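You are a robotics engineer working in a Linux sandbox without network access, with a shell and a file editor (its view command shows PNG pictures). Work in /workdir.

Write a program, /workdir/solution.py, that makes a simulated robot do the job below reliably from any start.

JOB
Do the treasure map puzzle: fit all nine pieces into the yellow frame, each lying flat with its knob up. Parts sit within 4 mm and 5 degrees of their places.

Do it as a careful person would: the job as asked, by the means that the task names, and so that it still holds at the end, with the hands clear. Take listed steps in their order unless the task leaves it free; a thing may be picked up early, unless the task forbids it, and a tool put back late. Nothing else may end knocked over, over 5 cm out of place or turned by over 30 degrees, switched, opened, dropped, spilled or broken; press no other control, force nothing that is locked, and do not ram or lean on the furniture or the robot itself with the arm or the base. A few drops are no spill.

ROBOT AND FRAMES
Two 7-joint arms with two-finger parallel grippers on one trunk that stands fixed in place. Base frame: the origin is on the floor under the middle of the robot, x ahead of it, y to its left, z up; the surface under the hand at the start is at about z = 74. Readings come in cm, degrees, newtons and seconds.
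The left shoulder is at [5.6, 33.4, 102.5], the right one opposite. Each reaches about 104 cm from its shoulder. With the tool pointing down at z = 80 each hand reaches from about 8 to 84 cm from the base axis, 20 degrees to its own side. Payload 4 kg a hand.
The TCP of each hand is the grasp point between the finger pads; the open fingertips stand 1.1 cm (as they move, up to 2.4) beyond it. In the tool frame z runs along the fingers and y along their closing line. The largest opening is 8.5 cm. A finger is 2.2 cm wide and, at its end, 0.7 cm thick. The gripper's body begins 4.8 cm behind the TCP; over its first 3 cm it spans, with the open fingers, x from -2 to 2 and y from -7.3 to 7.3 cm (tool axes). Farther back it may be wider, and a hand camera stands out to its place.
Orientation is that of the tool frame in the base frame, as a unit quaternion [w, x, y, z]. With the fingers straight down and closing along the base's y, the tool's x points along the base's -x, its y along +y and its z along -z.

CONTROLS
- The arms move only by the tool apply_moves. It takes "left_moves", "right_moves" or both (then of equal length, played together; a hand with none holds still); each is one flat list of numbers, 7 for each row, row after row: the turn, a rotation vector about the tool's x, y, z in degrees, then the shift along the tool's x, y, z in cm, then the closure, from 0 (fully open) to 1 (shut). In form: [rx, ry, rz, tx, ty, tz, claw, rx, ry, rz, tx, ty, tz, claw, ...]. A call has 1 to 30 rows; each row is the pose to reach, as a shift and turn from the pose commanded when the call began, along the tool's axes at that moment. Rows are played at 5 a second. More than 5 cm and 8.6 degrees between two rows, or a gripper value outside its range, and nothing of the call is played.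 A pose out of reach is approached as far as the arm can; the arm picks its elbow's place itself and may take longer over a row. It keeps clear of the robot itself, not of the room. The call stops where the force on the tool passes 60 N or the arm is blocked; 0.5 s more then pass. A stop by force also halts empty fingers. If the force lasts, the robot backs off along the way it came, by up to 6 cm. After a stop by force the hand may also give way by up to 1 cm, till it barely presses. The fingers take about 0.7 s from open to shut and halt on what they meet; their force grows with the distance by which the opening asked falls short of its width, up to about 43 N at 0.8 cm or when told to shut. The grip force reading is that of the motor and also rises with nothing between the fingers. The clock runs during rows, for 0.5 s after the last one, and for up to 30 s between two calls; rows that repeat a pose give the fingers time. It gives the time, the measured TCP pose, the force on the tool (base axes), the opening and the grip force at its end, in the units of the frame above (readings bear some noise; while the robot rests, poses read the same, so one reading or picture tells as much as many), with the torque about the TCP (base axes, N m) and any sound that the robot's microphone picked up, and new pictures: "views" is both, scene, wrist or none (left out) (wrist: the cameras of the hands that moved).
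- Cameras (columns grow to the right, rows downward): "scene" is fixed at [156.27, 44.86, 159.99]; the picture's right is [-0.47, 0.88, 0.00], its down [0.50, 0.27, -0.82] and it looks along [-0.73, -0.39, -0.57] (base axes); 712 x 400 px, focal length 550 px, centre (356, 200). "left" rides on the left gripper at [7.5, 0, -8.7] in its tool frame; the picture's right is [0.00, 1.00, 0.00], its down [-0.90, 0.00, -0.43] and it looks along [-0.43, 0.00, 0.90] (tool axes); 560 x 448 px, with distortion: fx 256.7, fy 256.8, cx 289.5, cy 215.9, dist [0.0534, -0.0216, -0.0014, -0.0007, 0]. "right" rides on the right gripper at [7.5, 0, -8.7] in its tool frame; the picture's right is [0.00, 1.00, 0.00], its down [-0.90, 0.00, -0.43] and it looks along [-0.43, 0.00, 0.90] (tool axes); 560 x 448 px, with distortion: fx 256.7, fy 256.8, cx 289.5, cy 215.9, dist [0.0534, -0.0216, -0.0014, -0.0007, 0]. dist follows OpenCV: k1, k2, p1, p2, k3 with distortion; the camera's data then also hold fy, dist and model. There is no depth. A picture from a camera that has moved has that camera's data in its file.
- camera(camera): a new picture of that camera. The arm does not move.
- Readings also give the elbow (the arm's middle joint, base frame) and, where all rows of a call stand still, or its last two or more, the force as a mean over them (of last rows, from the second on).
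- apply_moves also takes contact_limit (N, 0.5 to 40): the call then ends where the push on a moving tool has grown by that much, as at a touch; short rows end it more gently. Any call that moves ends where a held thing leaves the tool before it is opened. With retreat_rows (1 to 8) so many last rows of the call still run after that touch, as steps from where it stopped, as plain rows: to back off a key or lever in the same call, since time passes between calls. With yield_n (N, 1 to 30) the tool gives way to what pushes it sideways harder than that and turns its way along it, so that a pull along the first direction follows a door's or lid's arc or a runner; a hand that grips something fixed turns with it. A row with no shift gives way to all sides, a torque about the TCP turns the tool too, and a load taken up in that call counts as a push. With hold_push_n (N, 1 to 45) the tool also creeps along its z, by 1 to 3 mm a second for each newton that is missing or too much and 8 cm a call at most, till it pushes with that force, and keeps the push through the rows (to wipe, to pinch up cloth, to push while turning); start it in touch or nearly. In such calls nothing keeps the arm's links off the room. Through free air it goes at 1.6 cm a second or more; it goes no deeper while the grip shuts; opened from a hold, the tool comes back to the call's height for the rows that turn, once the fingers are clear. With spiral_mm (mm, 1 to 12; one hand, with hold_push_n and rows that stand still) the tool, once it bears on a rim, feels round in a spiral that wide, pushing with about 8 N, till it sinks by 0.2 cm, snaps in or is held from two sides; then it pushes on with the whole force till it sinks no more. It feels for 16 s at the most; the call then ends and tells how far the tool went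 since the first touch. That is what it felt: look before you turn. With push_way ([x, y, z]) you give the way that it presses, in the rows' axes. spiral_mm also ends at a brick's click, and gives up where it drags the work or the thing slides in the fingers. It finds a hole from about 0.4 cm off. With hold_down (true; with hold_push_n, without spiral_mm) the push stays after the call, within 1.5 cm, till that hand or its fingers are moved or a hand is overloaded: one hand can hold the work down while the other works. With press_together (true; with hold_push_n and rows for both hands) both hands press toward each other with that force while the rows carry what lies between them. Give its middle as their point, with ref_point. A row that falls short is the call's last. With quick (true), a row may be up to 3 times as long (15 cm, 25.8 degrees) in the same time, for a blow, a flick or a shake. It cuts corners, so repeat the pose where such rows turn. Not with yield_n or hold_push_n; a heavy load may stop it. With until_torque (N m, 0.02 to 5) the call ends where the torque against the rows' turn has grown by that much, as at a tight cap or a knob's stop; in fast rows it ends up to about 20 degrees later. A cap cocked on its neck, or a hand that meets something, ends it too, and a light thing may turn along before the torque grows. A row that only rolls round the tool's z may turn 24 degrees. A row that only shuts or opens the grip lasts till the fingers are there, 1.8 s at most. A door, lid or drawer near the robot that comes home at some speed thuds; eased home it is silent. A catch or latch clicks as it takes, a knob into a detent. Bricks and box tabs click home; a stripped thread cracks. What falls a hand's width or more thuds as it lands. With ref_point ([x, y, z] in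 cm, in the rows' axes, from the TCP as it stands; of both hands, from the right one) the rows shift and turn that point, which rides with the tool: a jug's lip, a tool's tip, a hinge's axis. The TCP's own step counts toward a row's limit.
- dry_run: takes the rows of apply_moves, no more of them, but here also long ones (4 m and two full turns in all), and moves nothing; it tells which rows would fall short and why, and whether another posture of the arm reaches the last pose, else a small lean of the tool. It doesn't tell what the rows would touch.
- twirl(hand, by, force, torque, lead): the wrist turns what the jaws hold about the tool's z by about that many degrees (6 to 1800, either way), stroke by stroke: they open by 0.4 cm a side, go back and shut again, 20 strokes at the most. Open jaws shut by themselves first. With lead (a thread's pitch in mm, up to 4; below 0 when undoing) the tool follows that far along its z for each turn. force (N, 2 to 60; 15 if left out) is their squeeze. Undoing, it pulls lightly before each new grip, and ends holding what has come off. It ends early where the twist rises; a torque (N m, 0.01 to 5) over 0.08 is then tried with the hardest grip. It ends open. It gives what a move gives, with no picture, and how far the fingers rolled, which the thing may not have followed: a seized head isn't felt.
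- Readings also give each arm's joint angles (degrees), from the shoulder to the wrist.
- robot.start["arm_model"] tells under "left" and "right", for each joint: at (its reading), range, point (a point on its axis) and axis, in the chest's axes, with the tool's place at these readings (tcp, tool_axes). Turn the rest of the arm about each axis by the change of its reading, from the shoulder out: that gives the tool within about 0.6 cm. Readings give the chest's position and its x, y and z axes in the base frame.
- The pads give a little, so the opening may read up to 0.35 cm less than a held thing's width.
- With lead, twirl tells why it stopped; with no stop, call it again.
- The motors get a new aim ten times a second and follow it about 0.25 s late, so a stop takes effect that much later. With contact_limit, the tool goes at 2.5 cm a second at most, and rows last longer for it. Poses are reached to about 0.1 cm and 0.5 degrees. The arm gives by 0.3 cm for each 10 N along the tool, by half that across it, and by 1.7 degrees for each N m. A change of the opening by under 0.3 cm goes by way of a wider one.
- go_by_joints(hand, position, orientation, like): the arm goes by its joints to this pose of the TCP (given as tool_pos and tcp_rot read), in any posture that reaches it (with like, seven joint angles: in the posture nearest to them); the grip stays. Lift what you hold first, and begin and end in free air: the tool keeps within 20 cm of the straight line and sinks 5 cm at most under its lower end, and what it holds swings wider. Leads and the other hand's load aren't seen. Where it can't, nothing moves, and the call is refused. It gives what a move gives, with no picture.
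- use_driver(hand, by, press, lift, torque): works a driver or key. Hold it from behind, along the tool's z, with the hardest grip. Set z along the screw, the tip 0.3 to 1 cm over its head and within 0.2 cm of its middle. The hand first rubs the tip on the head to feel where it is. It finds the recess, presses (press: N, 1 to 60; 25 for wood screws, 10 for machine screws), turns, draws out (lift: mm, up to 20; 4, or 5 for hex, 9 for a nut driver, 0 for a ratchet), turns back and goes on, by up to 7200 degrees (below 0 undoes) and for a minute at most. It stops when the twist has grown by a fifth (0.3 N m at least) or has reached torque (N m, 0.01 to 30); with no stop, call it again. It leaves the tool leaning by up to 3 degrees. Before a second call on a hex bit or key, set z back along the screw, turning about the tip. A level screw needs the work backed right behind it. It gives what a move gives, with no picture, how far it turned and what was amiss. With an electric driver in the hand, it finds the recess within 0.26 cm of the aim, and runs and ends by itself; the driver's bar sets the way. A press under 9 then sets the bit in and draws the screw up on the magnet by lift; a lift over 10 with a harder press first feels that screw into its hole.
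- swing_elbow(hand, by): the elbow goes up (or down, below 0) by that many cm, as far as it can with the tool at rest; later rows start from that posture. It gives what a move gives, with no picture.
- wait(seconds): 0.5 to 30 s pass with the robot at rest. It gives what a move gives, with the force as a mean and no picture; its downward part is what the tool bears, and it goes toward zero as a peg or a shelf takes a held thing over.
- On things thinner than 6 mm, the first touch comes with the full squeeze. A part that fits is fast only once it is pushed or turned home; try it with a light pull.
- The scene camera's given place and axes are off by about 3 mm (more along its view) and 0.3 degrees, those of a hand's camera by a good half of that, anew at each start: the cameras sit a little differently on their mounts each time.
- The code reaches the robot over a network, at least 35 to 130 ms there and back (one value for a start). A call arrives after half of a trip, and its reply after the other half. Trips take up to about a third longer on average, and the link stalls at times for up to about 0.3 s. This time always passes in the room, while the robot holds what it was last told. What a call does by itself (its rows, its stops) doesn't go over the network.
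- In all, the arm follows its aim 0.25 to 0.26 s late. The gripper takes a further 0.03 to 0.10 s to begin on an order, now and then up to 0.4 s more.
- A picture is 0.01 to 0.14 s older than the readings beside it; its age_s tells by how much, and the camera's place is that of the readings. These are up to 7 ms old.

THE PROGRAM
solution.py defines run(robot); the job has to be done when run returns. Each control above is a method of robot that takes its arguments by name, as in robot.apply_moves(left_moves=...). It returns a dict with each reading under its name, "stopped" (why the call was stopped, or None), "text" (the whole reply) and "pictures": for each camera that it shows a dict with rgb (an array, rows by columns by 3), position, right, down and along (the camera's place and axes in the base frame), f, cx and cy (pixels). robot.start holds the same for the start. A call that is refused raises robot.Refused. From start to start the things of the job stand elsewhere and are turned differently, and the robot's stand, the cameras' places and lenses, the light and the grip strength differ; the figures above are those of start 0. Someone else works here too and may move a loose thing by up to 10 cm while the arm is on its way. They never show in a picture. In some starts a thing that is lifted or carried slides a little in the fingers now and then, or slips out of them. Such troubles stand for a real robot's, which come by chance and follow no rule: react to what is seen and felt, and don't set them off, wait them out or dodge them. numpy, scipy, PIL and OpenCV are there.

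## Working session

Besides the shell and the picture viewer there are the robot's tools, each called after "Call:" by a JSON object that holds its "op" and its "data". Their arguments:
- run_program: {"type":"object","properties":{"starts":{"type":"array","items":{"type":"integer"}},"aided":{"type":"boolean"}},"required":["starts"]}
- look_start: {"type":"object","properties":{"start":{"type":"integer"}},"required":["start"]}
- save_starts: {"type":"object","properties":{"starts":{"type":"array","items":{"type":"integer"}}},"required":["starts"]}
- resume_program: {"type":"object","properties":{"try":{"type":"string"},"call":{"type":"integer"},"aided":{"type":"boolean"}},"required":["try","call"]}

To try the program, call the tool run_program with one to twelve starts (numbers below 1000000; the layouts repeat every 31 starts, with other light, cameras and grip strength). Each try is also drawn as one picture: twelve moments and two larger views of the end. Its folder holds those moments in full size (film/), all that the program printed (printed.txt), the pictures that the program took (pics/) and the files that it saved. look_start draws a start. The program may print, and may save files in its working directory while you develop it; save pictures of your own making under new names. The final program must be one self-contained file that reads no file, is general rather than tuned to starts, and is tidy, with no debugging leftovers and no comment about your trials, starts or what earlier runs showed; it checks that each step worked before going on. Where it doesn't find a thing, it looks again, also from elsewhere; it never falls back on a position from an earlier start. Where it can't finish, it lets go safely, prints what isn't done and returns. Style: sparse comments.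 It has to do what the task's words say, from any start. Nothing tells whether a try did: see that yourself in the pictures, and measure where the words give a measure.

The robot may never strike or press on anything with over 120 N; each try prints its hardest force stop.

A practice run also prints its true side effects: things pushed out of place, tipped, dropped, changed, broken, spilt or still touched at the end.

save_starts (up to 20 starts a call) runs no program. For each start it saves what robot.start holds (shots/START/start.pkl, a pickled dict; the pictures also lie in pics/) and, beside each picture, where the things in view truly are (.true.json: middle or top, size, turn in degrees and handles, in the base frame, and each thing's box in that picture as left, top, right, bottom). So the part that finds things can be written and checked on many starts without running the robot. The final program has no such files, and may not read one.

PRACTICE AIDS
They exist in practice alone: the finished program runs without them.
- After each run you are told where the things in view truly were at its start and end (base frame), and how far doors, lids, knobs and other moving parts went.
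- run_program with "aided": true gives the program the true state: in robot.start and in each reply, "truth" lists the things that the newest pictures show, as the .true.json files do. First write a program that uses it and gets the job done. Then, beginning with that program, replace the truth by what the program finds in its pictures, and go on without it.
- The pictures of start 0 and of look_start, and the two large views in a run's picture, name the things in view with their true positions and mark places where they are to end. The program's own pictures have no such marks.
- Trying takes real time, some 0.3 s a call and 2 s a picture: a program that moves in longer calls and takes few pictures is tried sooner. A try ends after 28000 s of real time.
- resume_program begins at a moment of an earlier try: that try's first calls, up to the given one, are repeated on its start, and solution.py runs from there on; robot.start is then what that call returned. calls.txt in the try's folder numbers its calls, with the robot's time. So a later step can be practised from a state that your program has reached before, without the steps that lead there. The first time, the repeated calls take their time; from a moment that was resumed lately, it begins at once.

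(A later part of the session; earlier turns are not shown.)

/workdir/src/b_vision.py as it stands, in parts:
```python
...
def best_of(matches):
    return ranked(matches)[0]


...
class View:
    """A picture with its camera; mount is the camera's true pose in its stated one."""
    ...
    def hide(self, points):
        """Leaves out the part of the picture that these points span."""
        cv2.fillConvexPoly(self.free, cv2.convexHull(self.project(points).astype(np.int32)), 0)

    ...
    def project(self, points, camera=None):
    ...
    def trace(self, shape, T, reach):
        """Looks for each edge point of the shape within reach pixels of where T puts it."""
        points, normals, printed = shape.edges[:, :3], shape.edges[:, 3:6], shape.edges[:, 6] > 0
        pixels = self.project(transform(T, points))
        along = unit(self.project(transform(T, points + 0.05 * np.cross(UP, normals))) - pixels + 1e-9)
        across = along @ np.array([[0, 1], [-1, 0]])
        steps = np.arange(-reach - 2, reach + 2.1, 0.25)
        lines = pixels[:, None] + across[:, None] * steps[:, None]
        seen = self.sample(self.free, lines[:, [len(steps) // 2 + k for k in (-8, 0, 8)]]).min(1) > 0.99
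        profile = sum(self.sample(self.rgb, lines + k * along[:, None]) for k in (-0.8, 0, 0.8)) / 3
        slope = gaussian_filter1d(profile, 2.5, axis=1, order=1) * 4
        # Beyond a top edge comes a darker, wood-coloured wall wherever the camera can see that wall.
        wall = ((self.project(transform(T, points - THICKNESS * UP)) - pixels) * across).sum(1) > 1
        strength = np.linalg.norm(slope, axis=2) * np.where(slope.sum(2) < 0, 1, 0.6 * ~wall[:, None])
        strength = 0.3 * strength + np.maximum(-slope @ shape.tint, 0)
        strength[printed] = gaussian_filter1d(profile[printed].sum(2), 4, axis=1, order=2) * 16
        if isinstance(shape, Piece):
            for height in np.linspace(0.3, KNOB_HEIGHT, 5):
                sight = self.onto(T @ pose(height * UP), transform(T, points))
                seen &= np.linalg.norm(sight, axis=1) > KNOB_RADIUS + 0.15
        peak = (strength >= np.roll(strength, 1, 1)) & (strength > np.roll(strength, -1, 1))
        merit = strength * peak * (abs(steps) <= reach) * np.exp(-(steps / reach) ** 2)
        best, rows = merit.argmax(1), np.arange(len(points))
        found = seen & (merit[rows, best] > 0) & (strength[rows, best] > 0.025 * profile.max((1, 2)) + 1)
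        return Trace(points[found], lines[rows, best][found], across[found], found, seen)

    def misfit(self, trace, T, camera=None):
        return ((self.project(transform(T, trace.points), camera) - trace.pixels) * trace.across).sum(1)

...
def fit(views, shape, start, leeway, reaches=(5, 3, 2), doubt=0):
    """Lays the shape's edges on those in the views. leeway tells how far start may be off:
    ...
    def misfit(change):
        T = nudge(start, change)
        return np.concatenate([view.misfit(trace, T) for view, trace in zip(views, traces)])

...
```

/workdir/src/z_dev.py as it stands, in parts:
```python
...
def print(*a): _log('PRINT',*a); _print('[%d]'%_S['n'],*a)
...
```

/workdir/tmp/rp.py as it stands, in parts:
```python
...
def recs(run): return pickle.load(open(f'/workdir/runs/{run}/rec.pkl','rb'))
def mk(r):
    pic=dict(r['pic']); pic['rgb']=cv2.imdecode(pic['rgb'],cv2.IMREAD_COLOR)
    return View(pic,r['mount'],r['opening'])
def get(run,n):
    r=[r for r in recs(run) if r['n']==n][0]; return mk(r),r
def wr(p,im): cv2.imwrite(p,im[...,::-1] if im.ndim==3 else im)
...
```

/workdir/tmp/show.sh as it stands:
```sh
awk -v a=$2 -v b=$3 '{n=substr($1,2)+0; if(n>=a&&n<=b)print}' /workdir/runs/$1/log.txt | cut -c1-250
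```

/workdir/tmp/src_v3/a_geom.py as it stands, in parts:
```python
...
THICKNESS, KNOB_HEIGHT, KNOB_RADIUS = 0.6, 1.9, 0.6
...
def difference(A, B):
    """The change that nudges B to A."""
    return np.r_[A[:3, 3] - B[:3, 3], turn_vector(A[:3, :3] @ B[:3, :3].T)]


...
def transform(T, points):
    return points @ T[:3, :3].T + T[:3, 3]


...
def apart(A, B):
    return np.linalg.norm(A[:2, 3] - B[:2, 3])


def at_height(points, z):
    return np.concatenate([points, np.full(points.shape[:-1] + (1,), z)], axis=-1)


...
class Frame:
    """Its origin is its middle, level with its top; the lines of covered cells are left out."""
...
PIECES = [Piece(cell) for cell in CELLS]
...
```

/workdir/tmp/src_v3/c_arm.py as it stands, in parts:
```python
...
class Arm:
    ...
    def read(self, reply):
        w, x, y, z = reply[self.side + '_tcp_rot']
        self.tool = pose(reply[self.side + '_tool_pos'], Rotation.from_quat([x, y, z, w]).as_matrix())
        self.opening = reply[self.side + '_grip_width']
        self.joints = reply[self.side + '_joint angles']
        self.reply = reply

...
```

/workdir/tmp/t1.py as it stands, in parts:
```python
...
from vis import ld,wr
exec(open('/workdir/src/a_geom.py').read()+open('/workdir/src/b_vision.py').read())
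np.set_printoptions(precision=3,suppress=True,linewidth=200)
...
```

Call:
{"op": "run_program", "data": {"starts": [25,27,28,29,30,0,26,14,18,20], "aided": true}}

```text
start 25: the program ran to its end; ended at 374 s after 134 calls; force stops 0; side effects: none; picture: runs/014_start25/film.png
truly, at the start (base frame, cm): puzzle frame middle [69.0, -9.4, 74.7], turned -96.0 degrees; puzzle piece middle [64.5, -49.1, 76.0], turned 48.0 degrees; puzzle piece middle [60.4, 32.6, 76.0], turned 111.0 degrees; puzzle piece middle [62.7, 12.8, 76.0], turned 92.0 degrees; puzzle piece middle [61.3, -28.9, 76.0], turned -33.0 degrees; puzzle piece middle [62.4, -39.1, 76.0], turned 4.0 degrees; puzzle piece middle [72.2, 23.1, 76.0], turned 52.0 degrees; puzzle piece middle [70.9, -29.6, 76.0], turned -68.0 degrees; puzzle piece middle [64.6, 41.6, 75.3], turned -19.0 degrees; puzzle piece middle [62.8, 23.2, 76.0], turned -148.0 degrees; spare puzzle tray middle [65.6, -38.5, 74.7], turned -93.0 degrees; puzzle tray middle [67.4, 23.0, 74.7], turned -88.0 degrees
truly, at the end (base frame, cm): puzzle frame middle [69.0, -9.4, 74.7], turned -95.0 degrees; puzzle piece middle [64.9, -3.2, 75.9], turned -95.0 degrees; puzzle piece middle [64.9, -8.9, 75.9], turned -95.0 degrees; puzzle piece middle [63.7, -14.5, 75.9], turned -96.0 degrees; puzzle piece middle [69.6, -3.3, 75.9], turned -95.0 degrees; puzzle piece middle [68.7, -9.3, 75.9], turned -96.0 degrees; puzzle piece middle [68.2, -15.4, 75.9], turned -96.0 degrees; puzzle piece middle [74.1, -4.2, 75.9], turned -95.0 degrees; puzzle piece middle [73.0, -9.7, 75.9], turned -96.0 degrees; puzzle piece middle [73.0, -15.3, 75.9], turned -96.0 degrees; spare puzzle tray middle [65.6, -38.5, 74.7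], turned -93.0 degrees
truly, parts that move: game box lid turns from 0 (shut) to 150 (open) degrees: -0 at the start, -0 to -0 on the way, -0 at the end
[134] All nine pieces are fitted.
[134] worst of 9 xy 0.10 z 0.05 yaw 1.0 tilt 0
[134] sim 374 real 405 cpu 31 wiggles {0.12: 3} slid 2

start 27: the program ran to its end; ended at 340 s after 126 calls; force stops 0; side effects: none; picture: runs/014_start27/film.png
truly, at the start (base frame, cm): puzzle frame middle [60.5, -13.4, 74.7], turned -90.0 degrees; puzzle piece middle [59.5, -43.1, 76.0], turned -134.0 degrees; puzzle piece middle [70.4, 10.6, 76.0], turned 21.0 degrees; puzzle piece middle [60.1, 9.6, 76.0], turned 96.0 degrees; puzzle piece middle [57.6, -33.5, 76.0], turned -106.0 degrees; puzzle piece middle [58.1, -51.2, 76.0], turned 179.0 degrees; puzzle piece middle [68.8, 20.6, 76.0], turned 56.0 degrees; puzzle piece middle [68.0, -30.0, 76.0], turned 24.0 degrees; puzzle piece middle [57.6, 30.7, 76.0], turned 95.0 degrees; puzzle piece middle [59.4, 20.0, 76.0], turned -144.0 degrees; puzzle tray middle [64.0, 20.2, 74.7], turned -84.0 degrees; sponge middle [82.0, 25.0, 75.6]; tumbler middle [83.0, 0.0, 78.6], turned -90.0 degrees
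truly, at the end (base frame, cm): puzzle frame middle [60.6, -13.4, 74.7], turned -90.0 degrees; puzzle piece middle [56.0, -7.8, 75.9], turned -90.0 degrees; puzzle piece middle [56.4, -13.3, 75.9], turned -90.0 degrees; puzzle piece middle [55.8, -19.0, 75.9], turned -90.0 degrees; puzzle piece middle [60.6, -7.4, 75.9], turned -90.0 degrees; puzzle piece middle [60.3, -13.4, 75.9], turned -90.0 degrees; puzzle piece middle [60.3, -19.5, 75.9], turned -90.0 degrees; puzzle piece middle [65.2, -7.8, 75.9], turned -90.0 degrees; puzzle piece middle [64.6, -13.4, 75.9], turned -90.0 degrees; puzzle piece middle [65.1, -18.9, 75.9], turned -90.0 degrees; spare puzzle tray middle [62.4, -41.8, 74.7], turned -89.0 degrees
truly, parts that move: game box lid turns from 0 (shut) to 150 (open) degrees: -0 at the start, -0 to -0 on the way, -0 at the end
[126] All nine pieces are fitted.
[126] worst of 9 xy 0.15 z 0.05 yaw 0.0 tilt 0
[126] sim 340 real 362 cpu 28 wiggles {0.12: 5} slid 2

start 28: the program ran to its end; ended at 357 s after 130 calls; force stops 0; side effects: none; picture: runs/014_start28/film.png
truly, at the start (base frame, cm): puzzle frame middle [61.7, -3.0, 74.7], turned -81.0 degrees; puzzle piece middle [60.7, -43.1, 76.0], turned 86.0 degrees; puzzle piece middle [70.4, 16.3, 76.0], turned 83.0 degrees; puzzle piece middle [60.5, 16.3, 76.0], turned 174.0 degrees; puzzle piece middle [55.8, -21.6, 76.0], turned -169.0 degrees; puzzle piece middle [65.7, -35.4, 76.0], turned 176.0 degrees; puzzle piece middle [69.0, 27.3, 76.0], turned 46.0 degrees; puzzle piece middle [66.4, -27.3, 76.0], turned 116.0 degrees; puzzle piece middle [62.7, 38.9, 76.0], turned 18.0 degrees; puzzle piece middle [57.2, 28.7, 76.0], turned 77.0 degrees; spare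 puzzle tray middle [60.9, -33.2, 74.7], turned -94.0 degrees; puzzle tray middle [64.2, 27.7, 74.7], turned -94.0 degrees
truly, at the end (base frame, cm): puzzle frame middle [61.7, -3.0, 74.7], turned -81.0 degrees; puzzle piece middle [56.2, 2.0, 75.9], turned -81.0 degrees; puzzle piece middle [57.5, -3.5, 75.9], turned -82.0 degrees; puzzle piece middle [57.8, -9.2, 75.9], turned -81.0 degrees; puzzle piece middle [60.6, 3.1, 75.9], turned -82.0 degrees; puzzle piece middle [61.3, -3.0, 75.9], turned -81.0 degrees; puzzle piece middle [62.2, -9.0, 75.9], turned -81.0 degrees; puzzle piece middle [65.3, 3.3, 75.9], turned -81.0 degrees; puzzle piece middle [65.5, -2.2, 75.9], turned -81.0 degrees; puzzle piece middle [66.9, -7.8, 75.9], turned -82.0 degrees; spare puzzle tray middle [60.9, -33.2, 74.7], turned -94.0 degrees; puzzle tray middle [64.2, 27.7, 74.7], turned -94.0 degrees
truly, parts that move: game box lid turns from 0 (shut) to 150 (open) degrees: -0 at the start, -0 to -0 on the way, -0 at the end
[130] All nine pieces are fitted.
[130] worst of 9 xy 0.20 z 0.05 yaw 1.0 tilt 0
[130] sim 357 real 396 cpu 29 wiggles {0.12: 5} slid 4

start 29: the program ran to its end; ended at 325 s after 125 calls; force stops 0; side effects: none; picture: runs/014_start29/film.png
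truly, at the start (base frame, cm): puzzle frame middle [58.9, -16.2, 74.7], turned -91.0 degrees; puzzle piece middle [51.3, -56.1, 76.0], turned 85.0 degrees; puzzle piece middle [64.0, 5.7, 76.0], turned -118.0 degrees; puzzle piece middle [53.8, 4.4, 76.0], turned 97.0 degrees; puzzle piece middle [51.5, -37.2, 76.0], turned -28.0 degrees; puzzle piece middle [62.5, -57.1, 76.0], turned -19.0 degrees; puzzle piece middle [62.4, 15.5, 76.0], turned 57.0 degrees; puzzle piece middle [62.5, -45.0, 76.0], turned -107.0 degrees; puzzle piece middle [56.3, 26.4, 76.0], turned -1.0 degrees; puzzle piece middle [53.0, 14.7, 76.0], turned -143.0 degrees; puzzle tray middle [57.6, 15.0, 74.7], turned -83.0 degrees; spare puzzle tray middle [56.6, -46.4, 74.7], turned -88.0 degrees
truly, at the end (base frame, cm): puzzle frame middle [58.9, -16.1, 74.7], turned -91.0 degrees; puzzle piece middle [54.4, -10.4, 75.9], turned -91.0 degrees; puzzle piece middle [54.8, -15.9, 75.9], turned -90.0 degrees; puzzle piece middle [54.2, -21.6, 75.9], turned -91.0 degrees; puzzle piece middle [59.0, -10.1, 75.9], turned -90.0 degrees; puzzle piece middle [58.7, -16.1, 75.9], turned -90.0 degrees; puzzle piece middle [58.7, -22.2, 75.9], turned -91.0 degrees; puzzle piece middle [63.6, -10.6, 75.9], turned -91.0 degrees; puzzle piece middle [62.9, -16.1, 75.9], turned -90.0 degrees; puzzle piece middle [63.4, -21.7, 75.9], turned -91.0 degrees; spare puzzle tray middle [56.6, -46.4, 74.7], turned -88.0 degrees
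truly, parts that move: game box lid turns from 0 (shut) to 150 (open) degrees: -0 at the start, -0 to -0 on the way, -0 at the end
[125] All nine pieces are fitted.
[125] worst of 9 xy 0.16 z 0.05 yaw 1.0 tilt 0
[125] sim 325 real 370 cpu 29 wiggles {0.12: 5} slid 0

start 30: the program ran to its end; ended at 337 s after 128 calls; force stops 0; side effects: none; picture: runs/014_start30/film.png
truly, at the start (base frame, cm): puzzle frame middle [60.2, -6.5, 74.7], turned -100.0 degrees; puzzle piece middle [57.0, -39.4, 76.0], turned 4.0 degrees; puzzle piece middle [67.3, 15.1, 76.0], turned -22.0 degrees; puzzle piece middle [56.0, 13.1, 76.0], turned 90.0 degrees; puzzle piece middle [54.8, -30.0, 76.0], turned -43.0 degrees; puzzle piece middle [63.8, -47.7, 76.0], turned 153.0 degrees; puzzle piece middle [66.4, 26.6, 76.0], turned 156.0 degrees; puzzle piece middle [67.0, -27.5, 76.0], turned 21.0 degrees; puzzle piece middle [56.4, 33.6, 76.0], turned 46.0 degrees; puzzle piece middle [56.4, 23.5, 76.0], turned -150.0 degrees; spare puzzle tray middle [61.3, -37.1, 74.7], turned -86.0 degrees; puzzle tray middle [60.9, 23.3, 74.7], turned -90.0 degrees; tumbler middle [83.0, 5.0, 78.6], turned -90.0 degrees; clear game tray middle [89.0, -18.5, 75.3], turned -85.0 degrees
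truly, at the end (base frame, cm): puzzle frame middle [60.2, -6.5, 74.7], turned -100.0 degrees; puzzle piece middle [56.6, -0.1, 75.9], turned -100.0 degrees; puzzle piece middle [56.1, -5.6, 75.9], turned -99.0 degrees; puzzle piece middle [54.6, -11.2, 75.9], turned -100.0 degrees; puzzle piece middle [61.2, -0.4, 75.9], turned -100.0 degrees; puzzle piece middle [59.9, -6.4, 75.9], turned -99.0 degrees; puzzle piece middle [59.0, -12.4, 75.9], turned -99.0 degrees; puzzle piece middle [65.7, -1.7, 75.9], turned -100.0 degrees; puzzle piece middle [64.1, -7.1, 75.9], turned -100.0 degrees; puzzle piece middle [63.7, -12.7, 75.9], turned -99.0 degrees; spare puzzle tray middle [61.3, -37.1, 74.7], turned -86.0 degrees; puzzle tray middle [60.9, 23.3, 74.7], turned -90.0 degrees
truly, parts that move: game box lid turns from 0 (shut) to 150 (open) degrees: -0 at the start, -0 to -0 on the way, -0 at the end
[128] All nine pieces are fitted.
[128] worst of 9 xy 0.10 z 0.05 yaw 1.0 tilt 0
[128] sim 337 real 366 cpu 28 wiggles {0.12: 6} slid 0

start 0: the program ran to its end; ended at 383 s after 141 calls; force stops 0; side effects: none; picture: runs/014_start0/film.png
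truly, at the start (base frame, cm): puzzle frame middle [66.3, -5.9, 74.7], turned 7.0 degrees; puzzle piece middle [62.2, -38.8, 76.0], turned 3.0 degrees; puzzle piece middle [72.4, 14.8, 76.0], turned -132.0 degrees; puzzle piece middle [62.2, 15.9, 76.0], turned 83.0 degrees; puzzle piece middle [65.2, -29.4, 76.0], turned -117.0 degrees; puzzle piece middle [72.1, -47.4, 76.0], turned 94.0 degrees; puzzle piece middle [73.1, 24.7, 76.0], turned 43.0 degrees; puzzle piece middle [61.8, -49.7, 76.0], turned 179.0 degrees; puzzle piece middle [66.9, 34.6, 76.0], turned -96.0 degrees; puzzle piece middle [63.8, 26.1, 76.0], turned -157.0 degrees; puzzle tray middle [68.3, 25.3, 74.7], turned -97.0 degrees; spare puzzle tray middle [66.8, -38.0, 74.7], turned -87.0 degrees
truly, at the end (base frame, cm): puzzle frame middle [66.3, -5.8, 74.7], turned 7.0 degrees; puzzle piece middle [61.2, -11.1, 75.9], turned 8.0 degrees; puzzle piece middle [66.7, -9.9, 75.9], turned 7.0 degrees; puzzle piece middle [72.4, -9.8, 75.9], turned 7.0 degrees; puzzle piece middle [60.2, -6.6, 75.9], turned 7.0 degrees; puzzle piece middle [66.3, -6.1, 75.9], turned 8.0 degrees; puzzle piece middle [72.3, -5.3, 75.9], turned 7.0 degrees; puzzle piece middle [60.1, -2.1, 75.9], turned 7.0 degrees; puzzle piece middle [65.6, -1.9, 75.9], turned 8.0 degrees; puzzle piece middle [71.1, -0.7, 75.9], turned 7.0 degrees; spare puzzle tray middle [66.8, -38.0, 74.7], turned -87.0 degrees
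truly, parts that move: game box lid turns from 0 (shut) to 150 (open) degrees: -0 at the start, -0 to -0 on the way, -0 at the end
[141] All nine pieces are fitted.
[141] worst of 9 xy 0.20 z 0.05 yaw 1.0 tilt 0
[141] sim 383 real 438 cpu 30 wiggles {0.12: 5} slid 5

start 26: the program ran to its end; ended at 432 s after 159 calls; force stops 0; side effects: none; picture: runs/014_start26/film.png
truly, at the start (base frame, cm): puzzle frame middle [71.2, -11.5, 74.7], turned -95.0 degrees; puzzle piece middle [73.9, -52.5, 76.0], turned -86.0 degrees; puzzle piece middle [77.7, 8.9, 76.0], turned -120.0 degrees; puzzle piece middle [67.5, 7.9, 76.0], turned 95.0 degrees; puzzle piece middle [65.7, -30.0, 76.0], turned -10.0 degrees; puzzle piece middle [76.4, -43.9, 76.0], turned 178.0 degrees; puzzle piece middle [76.4, 18.7, 76.0], turned 55.0 degrees; puzzle piece middle [64.5, -40.3, 76.0], turned -90.0 degrees; puzzle piece middle [72.6, 29.9, 76.0], turned -3.0 degrees; puzzle piece middle [67.0, 18.3, 76.0], turned -145.0 degrees; puzzle tray middle [71.6, 18.4, 74.7], turned -85.0 degrees; spare puzzle tray middle [71.5, -41.8, 74.7], turned -92.0 degrees
truly, at the end (base frame, cm): puzzle frame middle [71.2, -11.5, 74.7], turned -95.0 degrees; puzzle piece middle [67.2, -5.5, 75.9], turned -95.0 degrees; puzzle piece middle [67.1, -11.0, 75.9], turned -95.0 degrees; puzzle piece middle [66.0, -16.7, 75.9], turned -95.0 degrees; puzzle piece middle [71.8, -5.5, 75.9], turned -95.0 degrees; puzzle piece middle [71.0, -11.4, 75.9], turned -94.0 degrees; puzzle piece middle [70.6, -17.6, 75.9], turned -95.0 degrees; puzzle piece middle [76.3, -6.4, 75.9], turned -95.0 degrees; puzzle piece middle [75.2, -11.8, 75.9], turned -95.0 degrees; puzzle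 piece middle [75.3, -17.4, 75.9], turned -95.0 degrees; spare puzzle tray middle [71.5, -41.8, 74.7], turned -92.0 degrees
truly, parts that move: game box lid turns from 0 (shut) to 150 (open) degrees: -0 at the start, -0 to -0 on the way, -0 at the end
[94] Setback: the frame does not lie as it did
[159] All nine pieces are fitted.
[159] worst of 9 xy 0.20 z 0.05 yaw 1.0 tilt 0
[159] sim 432 real 486 cpu 35 wiggles {0.12: 5} slid 1

start 14: the program ran to its end; ended at 333 s after 125 calls; force stops 0; side effects: none; picture: runs/014_start14/film.png
truly, at the start (base frame, cm): puzzle frame middle [54.7, -13.5, 74.7], turned -89.0 degrees; puzzle piece middle [52.9, -43.6, 76.0], turned 0.0 degrees; puzzle piece middle [63.3, 7.0, 76.0], turned -127.0 degrees; puzzle piece middle [53.0, 7.3, 76.0], turned 88.0 degrees; puzzle piece middle [51.9, -35.7, 76.0], turned -113.0 degrees; puzzle piece middle [51.1, -51.5, 76.0], turned -88.0 degrees; puzzle piece middle [63.2, 17.0, 76.0], turned 48.0 degrees; puzzle piece middle [61.8, -33.3, 76.0], turned -11.0 degrees; puzzle piece middle [64.0, 27.5, 76.0], turned 129.0 degrees; puzzle piece middle [53.9, 17.7, 76.0], turned -152.0 degrees; puzzle tray middle [58.4, 17.2, 74.7], turned -92.0 degrees; spare puzzle tray middle [57.4, -41.6, 74.7], turned -90.0 degrees; sponge middle [77.0, 25.0, 75.6]; tumbler middle [78.0, 0.0, 78.6], turned -90.0 degrees; clear game tray middle [84.0, -23.5, 75.3], turned -85.0 degrees
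truly, at the end (base frame, cm): puzzle frame middle [54.8, -13.5, 74.7], turned -89.0 degrees; puzzle piece middle [50.0, -7.9, 75.9], turned -89.0 degrees; puzzle piece middle [50.6, -13.4, 75.9], turned -89.0 degrees; puzzle piece middle [50.1, -19.2, 75.9], turned -89.0 degrees; puzzle piece middle [54.7, -7.4, 75.9], turned -89.0 degrees; puzzle piece middle [54.5, -13.5, 75.9], turned -89.0 degrees; puzzle piece middle [54.6, -19.6, 75.9], turned -89.0 degrees; puzzle piece middle [59.3, -7.8, 75.9], turned -89.0 degrees; puzzle piece middle [58.8, -13.4, 75.9], turned -89.0 degrees; puzzle piece middle [59.4, -19.0, 75.9], turned -89.0 degrees; spare puzzle tray middle [57.4, -41.6, 74.7], turned -90.0 degrees
truly, parts that move: game box lid turns from 0 (shut) to 150 (open) degrees: -0 at the start, -0 to -0 on the way, -0 at the end
[125] All nine pieces are fitted.
[125] worst of 9 xy 0.09 z 0.05 yaw 0.0 tilt 0
[125] sim 333 real 351 cpu 28 wiggles {0.12: 3} slid 0

start 18: the program ran to its end; ended at 330 s after 125 calls; force stops 0; side effects: none; picture: runs/014_start18/film.png
truly, at the start (base frame, cm): puzzle frame middle [62.0, -22.2, 74.7], turned -89.0 degrees; puzzle piece middle [57.1, -53.5, 76.0], turned -1.0 degrees; puzzle piece middle [63.0, 27.3, 75.3], turned -75.0 degrees; puzzle piece middle [58.3, -3.3, 76.0], turned 88.0 degrees; puzzle piece middle [57.0, -42.1, 76.0], turned -31.0 degrees; puzzle piece middle [66.4, -61.8, 76.0], turned 115.0 degrees; puzzle piece middle [66.8, 16.1, 76.0], turned 176.0 degrees; puzzle piece middle [67.5, -49.0, 76.0], turned 23.0 degrees; puzzle piece middle [58.4, 16.1, 76.0], turned 97.0 degrees; puzzle piece middle [59.0, 7.0, 76.0], turned -152.0 degrees; puzzle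 tray middle [63.6, 6.6, 74.7], turned -92.0 degrees; sponge middle [82.0, 15.0, 75.6]; spare puzzle tray middle [61.6, -51.6, 74.7], turned -91.0 degrees; tumbler middle [83.0, -10.0, 78.6], turned -90.0 degrees
truly, at the end (base frame, cm): puzzle frame middle [62.0, -22.2, 74.7], turned -89.0 degrees; puzzle piece middle [57.3, -16.5, 75.9], turned -89.0 degrees; puzzle piece middle [57.9, -22.1, 75.9], turned -89.0 degrees; puzzle piece middle [57.4, -27.8, 75.9], turned -89.0 degrees; puzzle piece middle [61.9, -16.1, 75.9], turned -89.0 degrees; puzzle piece middle [61.7, -22.2, 75.9], turned -89.0 degrees; puzzle piece middle [61.9, -28.2, 75.9], turned -90.0 degrees; puzzle piece middle [66.6, -16.5, 75.9], turned -89.0 degrees; puzzle piece middle [66.0, -22.0, 75.9], turned -89.0 degrees; puzzle piece middle [66.7, -27.6, 75.9], turned -88.0 degrees; spare puzzle tray middle [61.6, -51.6, 74.7], turned -91.0 degrees
truly, parts that move: game box lid turns from 0 (shut) to 150 (open) degrees: -0 at the start, -0 to -0 on the way, -0 at the end
[125] All nine pieces are fitted.
[125] worst of 9 xy 0.12 z 0.05 yaw 1.0 tilt 0
[125] sim 330 real 367 cpu 29 wiggles {0.12: 4} slid 0

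start 20: the program ran to its end; ended at 363 s after 132 calls; force stops 0; side effects: none; picture: runs/014_start20/film.png
truly, at the start (base frame, cm): puzzle frame middle [68.8, -5.9, 74.7], turned -94.0 degrees; puzzle piece middle [67.5, -38.6, 76.0], turned 39.0 degrees; puzzle piece middle [70.4, 15.2, 76.0], turned -128.0 degrees; puzzle piece middle [55.1, 2.1, 75.2], turned 89.0 degrees; puzzle piece middle [62.6, -27.2, 76.0], turned -30.0 degrees; puzzle piece middle [67.1, -48.2, 76.0], turned 44.0 degrees; puzzle piece middle [70.4, 25.1, 76.0], turned 47.0 degrees; puzzle piece middle [72.3, -27.5, 76.0], turned -65.0 degrees; puzzle piece middle [63.3, 35.9, 76.0], turned -124.0 degrees; puzzle piece middle [59.5, 21.1, 76.0], turned -128.0 degrees; puzzle tray middle [65.6, 25.4, 74.7], turned -93.0 degrees
truly, at the end (base frame, cm): puzzle frame middle [68.8, -5.9, 74.7], turned -94.0 degrees; puzzle piece middle [64.8, 0.1, 75.9], turned -94.0 degrees; puzzle piece middle [64.8, -5.5, 75.9], turned -95.0 degrees; puzzle piece middle [63.7, -11.1, 75.9], turned -95.0 degrees; puzzle piece middle [69.4, 0.2, 75.9], turned -94.0 degrees; puzzle piece middle [68.6, -5.9, 75.9], turned -94.0 degrees; puzzle piece middle [68.1, -11.9, 75.9], turned -95.0 degrees; puzzle piece middle [73.9, -0.7, 75.9], turned -94.0 degrees; puzzle piece middle [72.9, -6.1, 75.9], turned -94.0 degrees; puzzle piece middle [72.9, -11.8, 75.9], turned -94.0 degrees; spare puzzle tray middle [67.4, -36.6, 74.7], turned -90.0 degrees; puzzle tray middle [65.6, 25.4, 74.7], turned -93.0 degrees
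truly, parts that move: game box lid turns from 0 (shut) to 150 (open) degrees: -0 at the start, -0 to -0 on the way, -0 at the end
[88] Setback: the piece of row 1, column 1 does not lie as it did
[132] All nine pieces are fitted.
[132] worst of 9 xy 0.21 z 0.05 yaw 1.0 tilt 0
[132] sim 363 real 404 cpu 33 wiggles {0.12: 3} slid 0
```

```bash
cd /workdir && bash tmp/show.sh 014_start26 84 125; echo; bash tmp/show.sh 014_start20 87 96; echo; for r in runs/014_*; do echo -n "$r frame q min: "; grep -h "   frame" $r/log.txt | sed 's/.* q //; s/ (.*//' | awk '{m=0;for(i=1;i<=NF;i++)if($i>m)m=$i; print m}' | sort -n | head -5 | tr '\n' ' '; echo -n " | sits min: "; grep -h "   sits" $r/log.txt | sed 's/.* q //' | awk '{print $1}' | sort -n | head -3 | tr '\n' ' '; echo -n " | hold min: ";  grep -h "   sight" $r/log.txt | sed 's/.* q firm //' | awk '{m=$1; if($3>m)m=$3; if($5>m)m=$5; print m}' | sort -n | head -3 | tr '\n' ' '; echo; done
```

```text
[84 227s]    WIGGLE 0.12 [ 0.03 -0.12 -0.02  0.11 -0.18 -0.1 ]
[86 230s]    lower touched True tips 75.30 F [-0.1, 0.4, 0.3]
[87 231s]    frame True q 0.85 0.86 (71.13 -11.49 75.46 y-95.4 s0.1) TRUE(71.20 -11.50 75.40 y-95.0 s0.0) tilt 0
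[87 231s]    sits 6 True q 0.86 [-0.01 -0.14  0.   -0.26] (76.41 -6.12 75.32 y-95.7 s0.0) TRUE(76.46 -6.17 75.27 y-95.0 s0.0) tilt 0
[87 231s] == PIECE 8 right cost 1.1 tilt 25 twist -25 53 stretch 68 64 goal (75.16 -17.86 75.32 y-95.4 s0.0)
[88 235s] recognise r 1.6 1 [66.7  17.83 75.38] 8:0.89 8:0.43
[88 235s]       8 (66.66 18.04 75.34 y-145.7 s0.0) TRUE(66.68 17.98 75.37 y-145.0 s0.0) tilt 0
[89 239s]    lower touched True tips 75.41 F [-0.8, 0.5, 1.4]
[91 242s]    picked w 1.14 (66.67 18.04 75.41 y-145.7 s0.0) grip err [ 0.05 -0.02  0.02  0.03  0.1  -0.21] j [50.1, 66.3, 14.2, 48.7, 0.1, 44.3, -32.7]
[93 247s]    frame True q 0.66 0.67 0.67 0.12 (71.16 -11.43 75.40 y-95.5 s0.1) TRUE(71.20 -11.50 75.40 y-95.0 s0.0) tilt 0
[93 247s]    sight q firm 0.85 level 0.75 tilt 0.58 moved [ 0.06  0.02  0.    0.01 -0.   -0.21] to slot [-0.09 -0.17  4.    0.25  0.07 -0.33] (75.10 -17.97 79.32 y-95.8 s0.3) TRUE(75.15 -17.95 79.37 y-95.0 s0.0) tilt 0
[94 250s]    frame False q 0.43 0.43 0.43 0.23 0.18 (71.17 -11.43 75.40 y-95.5 s0.2) TRUE(71.20 -11.50 75.40 y-95.0 s0.0) tilt 0
[94 250s] PRINT Setback: the frame does not lie as it did
[97 260s]    lower touched True tips 75.69 F [-0.6, 0.1, -0.8] err [ -8.56  35.82   0.1   -0.14   0.02 -49.94]
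[100 266s]    frame True q 0.92 0.92 (71.19 -11.48 75.37 y-95.5 s0.0) TRUE(71.20 -11.50 75.40 y-95.0 s0.0) tilt 0
[104 279s] EXAMINE 8 0.71 0.67 0.66 0.65 0.64 0.64 0.64 0.63 0.63 0.63 (66.64 17.87 75.54 y-145.4 s0.0) TRUE(66.68 18.08 75.37 y-146.0 s0.0) tilt 0
[104 279s] == PIECE 8 right cost 3.9 tilt 25 twist -16 63 stretch 67 66 goal (75.22 -17.86 75.32 y-95.5 s0.0)
[107 294s] recognise r 1.6 1 [66.64 17.87 75.54] 8:0.89 8:0.45
[107 294s]       8 (66.64 18.07 75.40 y-145.9 s0.0) TRUE(66.68 18.08 75.37 y-146.0 s0.0) tilt 0
[108 298s]    lower touched True tips 75.39 F [0.0, 0.0, 1.1]
[110 301s]    picked w 1.15 (66.63 18.07 75.39 y-145.9 s0.0) grip err [-0.07 -0.04 -0.03 -0.05  0.08  0.05] j [44.5, 64.4, 3.1, 52.5, 8.3, 39.9, -24.9]
[112 306s]    frame True q 0.65 0.61 0.61 0.08 (71.15 -11.47 75.40 y-95.5 s0.1) TRUE(71.20 -11.50 75.40 y-95.0 s0.0) tilt 0
[112 306s]    sight q firm 0.84 level 0.74 tilt 0.52 moved [ 0.01  0.09  0.    0.02  0.   -0.2 ] to slot [-0.01  0.    3.98  0.14 -0.2  -0.45] (75.17 -17.84 79.30 y-95.9 s0.2) TRUE(75.24 -17.85 79.37 y-96.0 s0.0) tilt 0
[113 310s]    frame True q 0.88 0.88 (71.15 -11.50 75.40 y-95.5 s0.2) TRUE(71.20 -11.50 75.40 y-95.0 s0.0) tilt 0
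[113 310s]    sight q firm 0.86 level 0.76 tilt 0.50 moved [-0.    0.02  0.    0.01  0.01  0.01] to slot [ 0.12  0.11  0.99  0.22 -0.24  0.05] (75.29 -17.78 76.31 y-95.4 s0.3) TRUE(75.35 -17.75 76.37 y-95.0 s0.0) tilt 0
[114 312s]    lower touched True tips 76.10 F [0.3, 0.4, -1.2] err [ 0.07  0.03  0.57 -0.1  -0.17 -0.03]
[115 316s]    WIGGLE 0.12 [-0.02  0.    0.03 -0.   -0.13  0.06]
[117 318s]    lower touched True tips 75.31 F [-0.1, -0.3, 0.4]
[118 320s]    frame True q 0.74 0.74 0.74 0.11 0.20 (71.23 -11.46 75.37 y-95.4 s0.1) TRUE(71.20 -11.50 75.40 y-95.0 s0.0) tilt 0
[118 320s]    sits 8 True q 0.84 [-0.05 -0.05 -0.02  0.28] (75.22 -17.89 75.30 y-95.1 s0.0) TRUE(75.25 -17.85 75.27 y-95.0 s0.0) tilt 0
[118 320s] == PIECE 2 right cost 3.1 tilt 20 twist 61 -111 stretch 70 67 goal (65.83 -16.95 75.32 y-95.4 s0.0)
[119 324s] recognise r 1.6 1 [67.53  8.06 75.27] 2:0.81 5:0.44
[119 324s]       2 (67.55 8.32 75.25 y94.6 s0.0) TRUE(67.57 8.32 75.37 y95.0 s0.0) tilt 0
[120 327s]    lower touched True tips 75.41 F [-0.5, 0.3, 0.8]
[122 330s]    picked w 1.21 (67.56 8.36 75.41 y94.6 s0.0) grip err [ 0.04  0.01  0.05 -0.43 -0.12 -0.28] j [17.4, 73.0, -33.2, 37.2, 14.9, 65.6, 62.9]
[125 339s]    frame True q 0.85 0.86 (71.24 -11.44 75.43 y-95.2 s0.0) TRUE(71.20 -11.50 75.40 y-95.0 s0.0) tilt 0
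[125 339s]    sight q firm 0.80 level 0.76 tilt 0.54 moved [-0.04  0.09  0.    0.    0.   -0.17] to slot [-0.04 -0.05  4.01  0.08  0.14 -0.5 ] (65.81 -17.00 79.33 y-95.7 s0.2) TRUE(65.76 -17.10 79.37 y-95.0 s0.0) tilt 1

[88 246s] recognise r 1.6 1 [ 72.37 -27.12  75.59] 
[88 246s] PRINT Setback: the piece of row 1, column 1 does not lie as it did
[89 249s]    frame True q 0.89 0.89 (68.87 -5.94 75.35 y-94.3 s0.1) TRUE(68.90 -5.90 75.40 y-94.0 s0.0) tilt 0
[90 252s] recognise r 20 1 [ 72.37 -27.12  75.4 ] 6:0.94 0:0.92 6:0.65 2:0.49 6:0.44 2:0.41 0:0.32
[90 252s]       6 (64.95 -28.35 75.60 y-48.7 s0.0) TRUE(64.96 -28.36 75.37 y-48.0 s0.0) tilt 0
[90 252s]       0 (67.14 -39.02 75.51 y38.9 s0.0) TRUE(67.18 -38.90 75.37 y39.0 s0.0) tilt 0
[93 259s] EXAMINE 6 0.82 0.82 0.81 0.80 0.79 0.79 0.78 0.77 0.74 0.26 (64.97 -28.38 75.66 y-48.7 s0.0) TRUE(64.96 -28.36 75.37 y-48.0 s0.0) tilt 0
[93 259s] == PIECE 6 right cost 2.4 tilt 20 twist 87 20 stretch 60 66 goal (74.04 -0.33 75.32 y-94.3 s0.0)
[94 265s] recognise r 1.6 1 [ 64.97 -28.38  75.66] 6:0.94 6:0.39
[94 265s]       6 (64.98 -28.43 75.60 y-48.7 s0.0) TRUE(64.96 -28.36 75.37 y-48.0 s0.0) tilt 0
[95 269s]    lower touched True tips 75.42 F [0.2, 0.1, 0.6]

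runs/014_start0 frame q min: 0.71 0.75 0.76 0.77 0.78  | sits min: 0.69 0.72 0.73  | hold min: 0.69 0.70 0.72 
runs/014_start14 frame q min: 0.76 0.78 0.79 0.82 0.82  | sits min: 0.75 0.76 0.77  | hold min: 0.69 0.76 0.77 
runs/014_start18 frame q min: 0.61 0.69 0.78 0.78 0.80  | sits min: 0.61 0.65 0.70  | hold min: 0.66 0.67 0.68 
runs/014_start20 frame q min: 0.77 0.77 0.80 0.80 0.82  | sits min: 0.65 0.72 0.72  | hold min: 0.68 0.73 0.75 
runs/014_start25 frame q min: 0.74 0.75 0.77 0.78 0.81  | sits min: 0.72 0.75 0.77  | hold min: 0.69 0.71 0.77 
runs/014_start26 frame q min: 0.43 0.65 0.67 0.74 0.76  | sits min: 0.68 0.70 0.73  | hold min: 0.68 0.71 0.73 
runs/014_start27 frame q min: 0.82 0.82 0.82 0.82 0.83  | sits min: 0.68 0.70 0.72  | hold min: 0.63 0.68 0.68 
runs/014_start28 frame q min: 0.77 0.81 0.82 0.82 0.83  | sits min: 0.63 0.71 0.72  | hold min: 0.62 0.67 0.69 
runs/014_start29 frame q min: 0.70 0.75 0.76 0.78 0.81  | sits min: 0.71 0.71 0.77  | hold min: 0.58 0.66 0.69 
runs/014_start30 frame q min: 0.73 0.78 0.80 0.80 0.81  | sits min: 0.64 0.69 0.72  | hold min: 0.69 0.71 0.72 
```

```bash
cd /workdir && cat > tmp/v10.py <<'E'
exec(open('/workdir/tmp/rp.py').read())
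ims=[]
for run,n in [('014_start26',93),('014_start26',94)]:
    v,r=get(run,n); p=PIECES[r['held'][0]]; T=r['tool']@r['held'][1]
    v.hide(transform(T, np.vstack([at_height(1.04 * p.outline, z) for z in (0, -THICKNESS)])))
    F=Frame([PIECES[k].cell for k in r['seated']]); m=fit([v],F,r['frame'],(0.4,0.2,0.5,1)); t=v.trace(F,m.pose,2)
    im=v.rgb.copy(); im[v.free==0]=im[v.free==0]*.7+(40,0,40)
    S=1.6; im=cv2.resize(im,None,fx=S,fy=S,interpolation=cv2.INTER_CUBIC).clip(0,255).astype(np.uint8)
    f=lambda p:tuple(np.round((p+.5)*S-.5).astype(int))
    for q in v.project(transform(m.pose,F.edges[t.seen,:3])): cv2.circle(im,f(q),1,(255,0,0),-1)
    for q in t.pixels: cv2.circle(im,f(q),1,(0,255,255),-1)
    print(n,m.quality,[t.seen@fa for fa in F.edges[:,3:5].T**2],[t.found@fa for fa in F.edges[:,3:5].T**2])
    ims.append(im)
wr('/workdir/tmp/v10.png',np.hstack(ims))
E
python3 tmp/v10.py
```

```text
93 0.6617111745689918 [np.float64(126.35433469781802), np.float64(276.645665302182)] [np.float64(126.35433469781802), np.float64(276.645665302182)]
94 0.43048918608861414 [np.float64(79.00308289634808), np.float64(231.99691710365192)] [np.float64(79.00308289634808), np.float64(231.99691710365192)]
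```

View /workdir/tmp/v10.png

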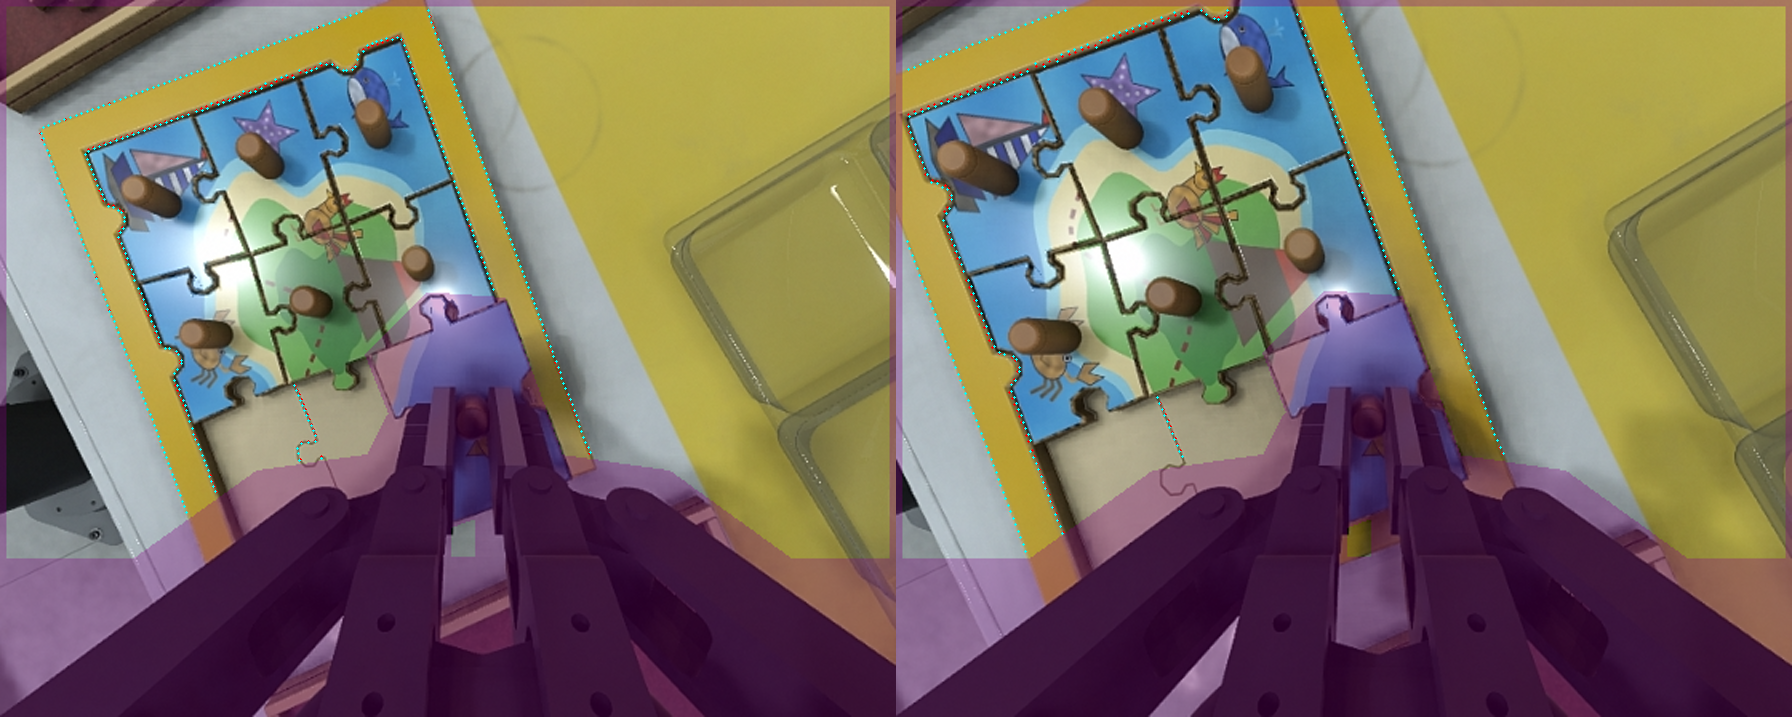

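```bash
cd /workdir && cat > tmp/v11.py <<'E'
from rp import *
import inspect
src=open('/workdir/src/b_vision.py').read()
new=src.replace('''        strength = 0.3 * strength + np.maximum(-slope @ shape.tint, 0)
''','''        strength = 0.3 * strength + np.maximum(-slope @ shape.tint, 0) * ((strength > 0) | (isinstance(shape, Piece) and not ALL))
''')
G=dict(globals()); exec(new,G); old=View.trace; newt=G['View'].trace
out=[];pp=[]
for run in sys.argv[1:]:
    for r in recs(run):
        if r['by'] not in ('sight','insert','inspect') or 'F' not in r['truth']: continue
        v=mk(r); row=[]; prow=[]
        if r['held']:
            p=PIECES[r['held'][0]]; fs=[f for f in r['fits'] if f[0]==r['held'][0]]
            T=max(fs,key=lambda f:f[2])[1]
            for t,al in ((old,0),(newt,1)):
                View.trace=t; G['ALL']=al; prow.append(fit([v],p,T,(0.2, 0.06, 0.7, 2)).quality)
            pp.append(prow)
            v.hide(transform(T, np.vstack([at_height(1.04 * p.outline, z) for z in (0, -THICKNESS)])))
        F=Frame([PIECES[k].cell for k in r['seated']])
        for t in (old,newt):
            View.trace=t; G['ALL']=0
            m=best_of(fit([v],F,r['frame'],(0.4,0.2,0.5,1),re) for re in ((5,3,2),(12,8,5,3,2)))
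            row+=[m.quality,apart(m.pose,r['truth']['F'][0])]
        out.append(row)
out=np.array(out); pp=np.array(pp); print(len(out))
for i in (0,2): print('q',np.percentile(out[:,i],[0,1,5,25,50]),'err',np.percentile(out[:,i+1],[50,90,99,100]).round(3),out[:,i+1].mean().round(4))
for i in (0,1): print('held q',np.percentile(pp[:,i],[0,1,5,25,50]))
E
cd tmp; python3 v11.py $(cd ../runs; ls -d 014_*) > a.txt & python3 v11.py $(cd ../runs; ls -d 013_* 012_start1*) > b.txt; wait; cat a.txt b.txt
```

```text
282
q [0.43 0.66 0.76 0.81 0.85] err [0.09 0.17 0.23 0.24] 0.0981
q [0.43 0.66 0.75 0.81 0.85] err [0.09 0.17 0.23 0.24] 0.0979
held q [0.62 0.65 0.69 0.78 0.82]
held q [0.62 0.64 0.69 0.78 0.82]
280
q [0.58 0.62 0.72 0.81 0.85] err [0.08 0.15 0.2  0.25] 0.0857
q [0.57 0.63 0.72 0.81 0.85] err [0.08 0.15 0.2  0.25] 0.0856
held q [0.6  0.63 0.67 0.76 0.81]
held q [0.48 0.61 0.67 0.76 0.81]
```

```bash
cd /workdir && cat > tmp/v12.py <<'E'
exec(open('/workdir/tmp/rp.py').read())
v,r=get('014_start26',94); p=PIECES[r['held'][0]]; T=r['tool']@r['held'][1]
v.hide(transform(T, np.vstack([at_height(1.04 * p.outline, z) for z in (0, -THICKNESS)])))
F=Frame([PIECES[k].cell for k in r['seated']]); m=fit([v],F,r['frame'],(0.4,0.2,0.5,1)); t=v.trace(F,m.pose,3)
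S=7; im=cv2.resize(v.rgb[:110,:240],None,fx=S,fy=S,interpolation=cv2.INTER_CUBIC).clip(0,255).astype(np.uint8)
f=lambda p:tuple(np.round((p+.5)*S-.5).astype(int))
for q in v.project(transform(m.pose,F.edges[t.seen,:3])): cv2.circle(im,f(q),2,(255,0,0),-1)
for q in t.pixels: cv2.circle(im,f(q),2,(0,255,255),-1)
wr('/workdir/tmp/v12.png',im)
print(v.rgb[28:52,100].round())
print(difference(r['mount'],np.eye(4)))
mis=v.misfit(t,m.pose); 
for nm,sel in (('outer far',t.points[:,0]<-10.8),('inner far',(abs(t.points[:,0]+9.42)<.1))): print(nm,sel.sum(),np.percentile(mis[sel],[10,50,90]))
E
python3 tmp/v12.py
```

```text
[[188. 161.  55.]
 [188. 161.  56.]
 [188. 161.  56.]
 [187. 161.  57.]
 [184. 160.  60.]
 [186. 164.  76.]
 [190. 170. 101.]
 [161. 143.  93.]
 [147. 132.  95.]
 [122. 108.  80.]
 [ 93.  82.  60.]
 [ 53.  47.  32.]
 [ 33.  40.  38.]
 [ 58.  88. 105.]
 [ 97. 151. 187.]
 [ 85. 154. 199.]
 [ 81. 153. 201.]
 [ 80. 153. 200.]
 [ 81. 153. 199.]
 [ 81. 154. 199.]
 [ 84. 156. 201.]
 [ 81. 153. 199.]
 [ 82. 154. 200.]
 [ 82. 153. 200.]]
[-0.27 -0.11  0.07 -0.02  0.12  0.02]
outer far 25 [-0.15  0.    0.  ]
inner far 43 [-1.75 -1.25  2.  ]
```

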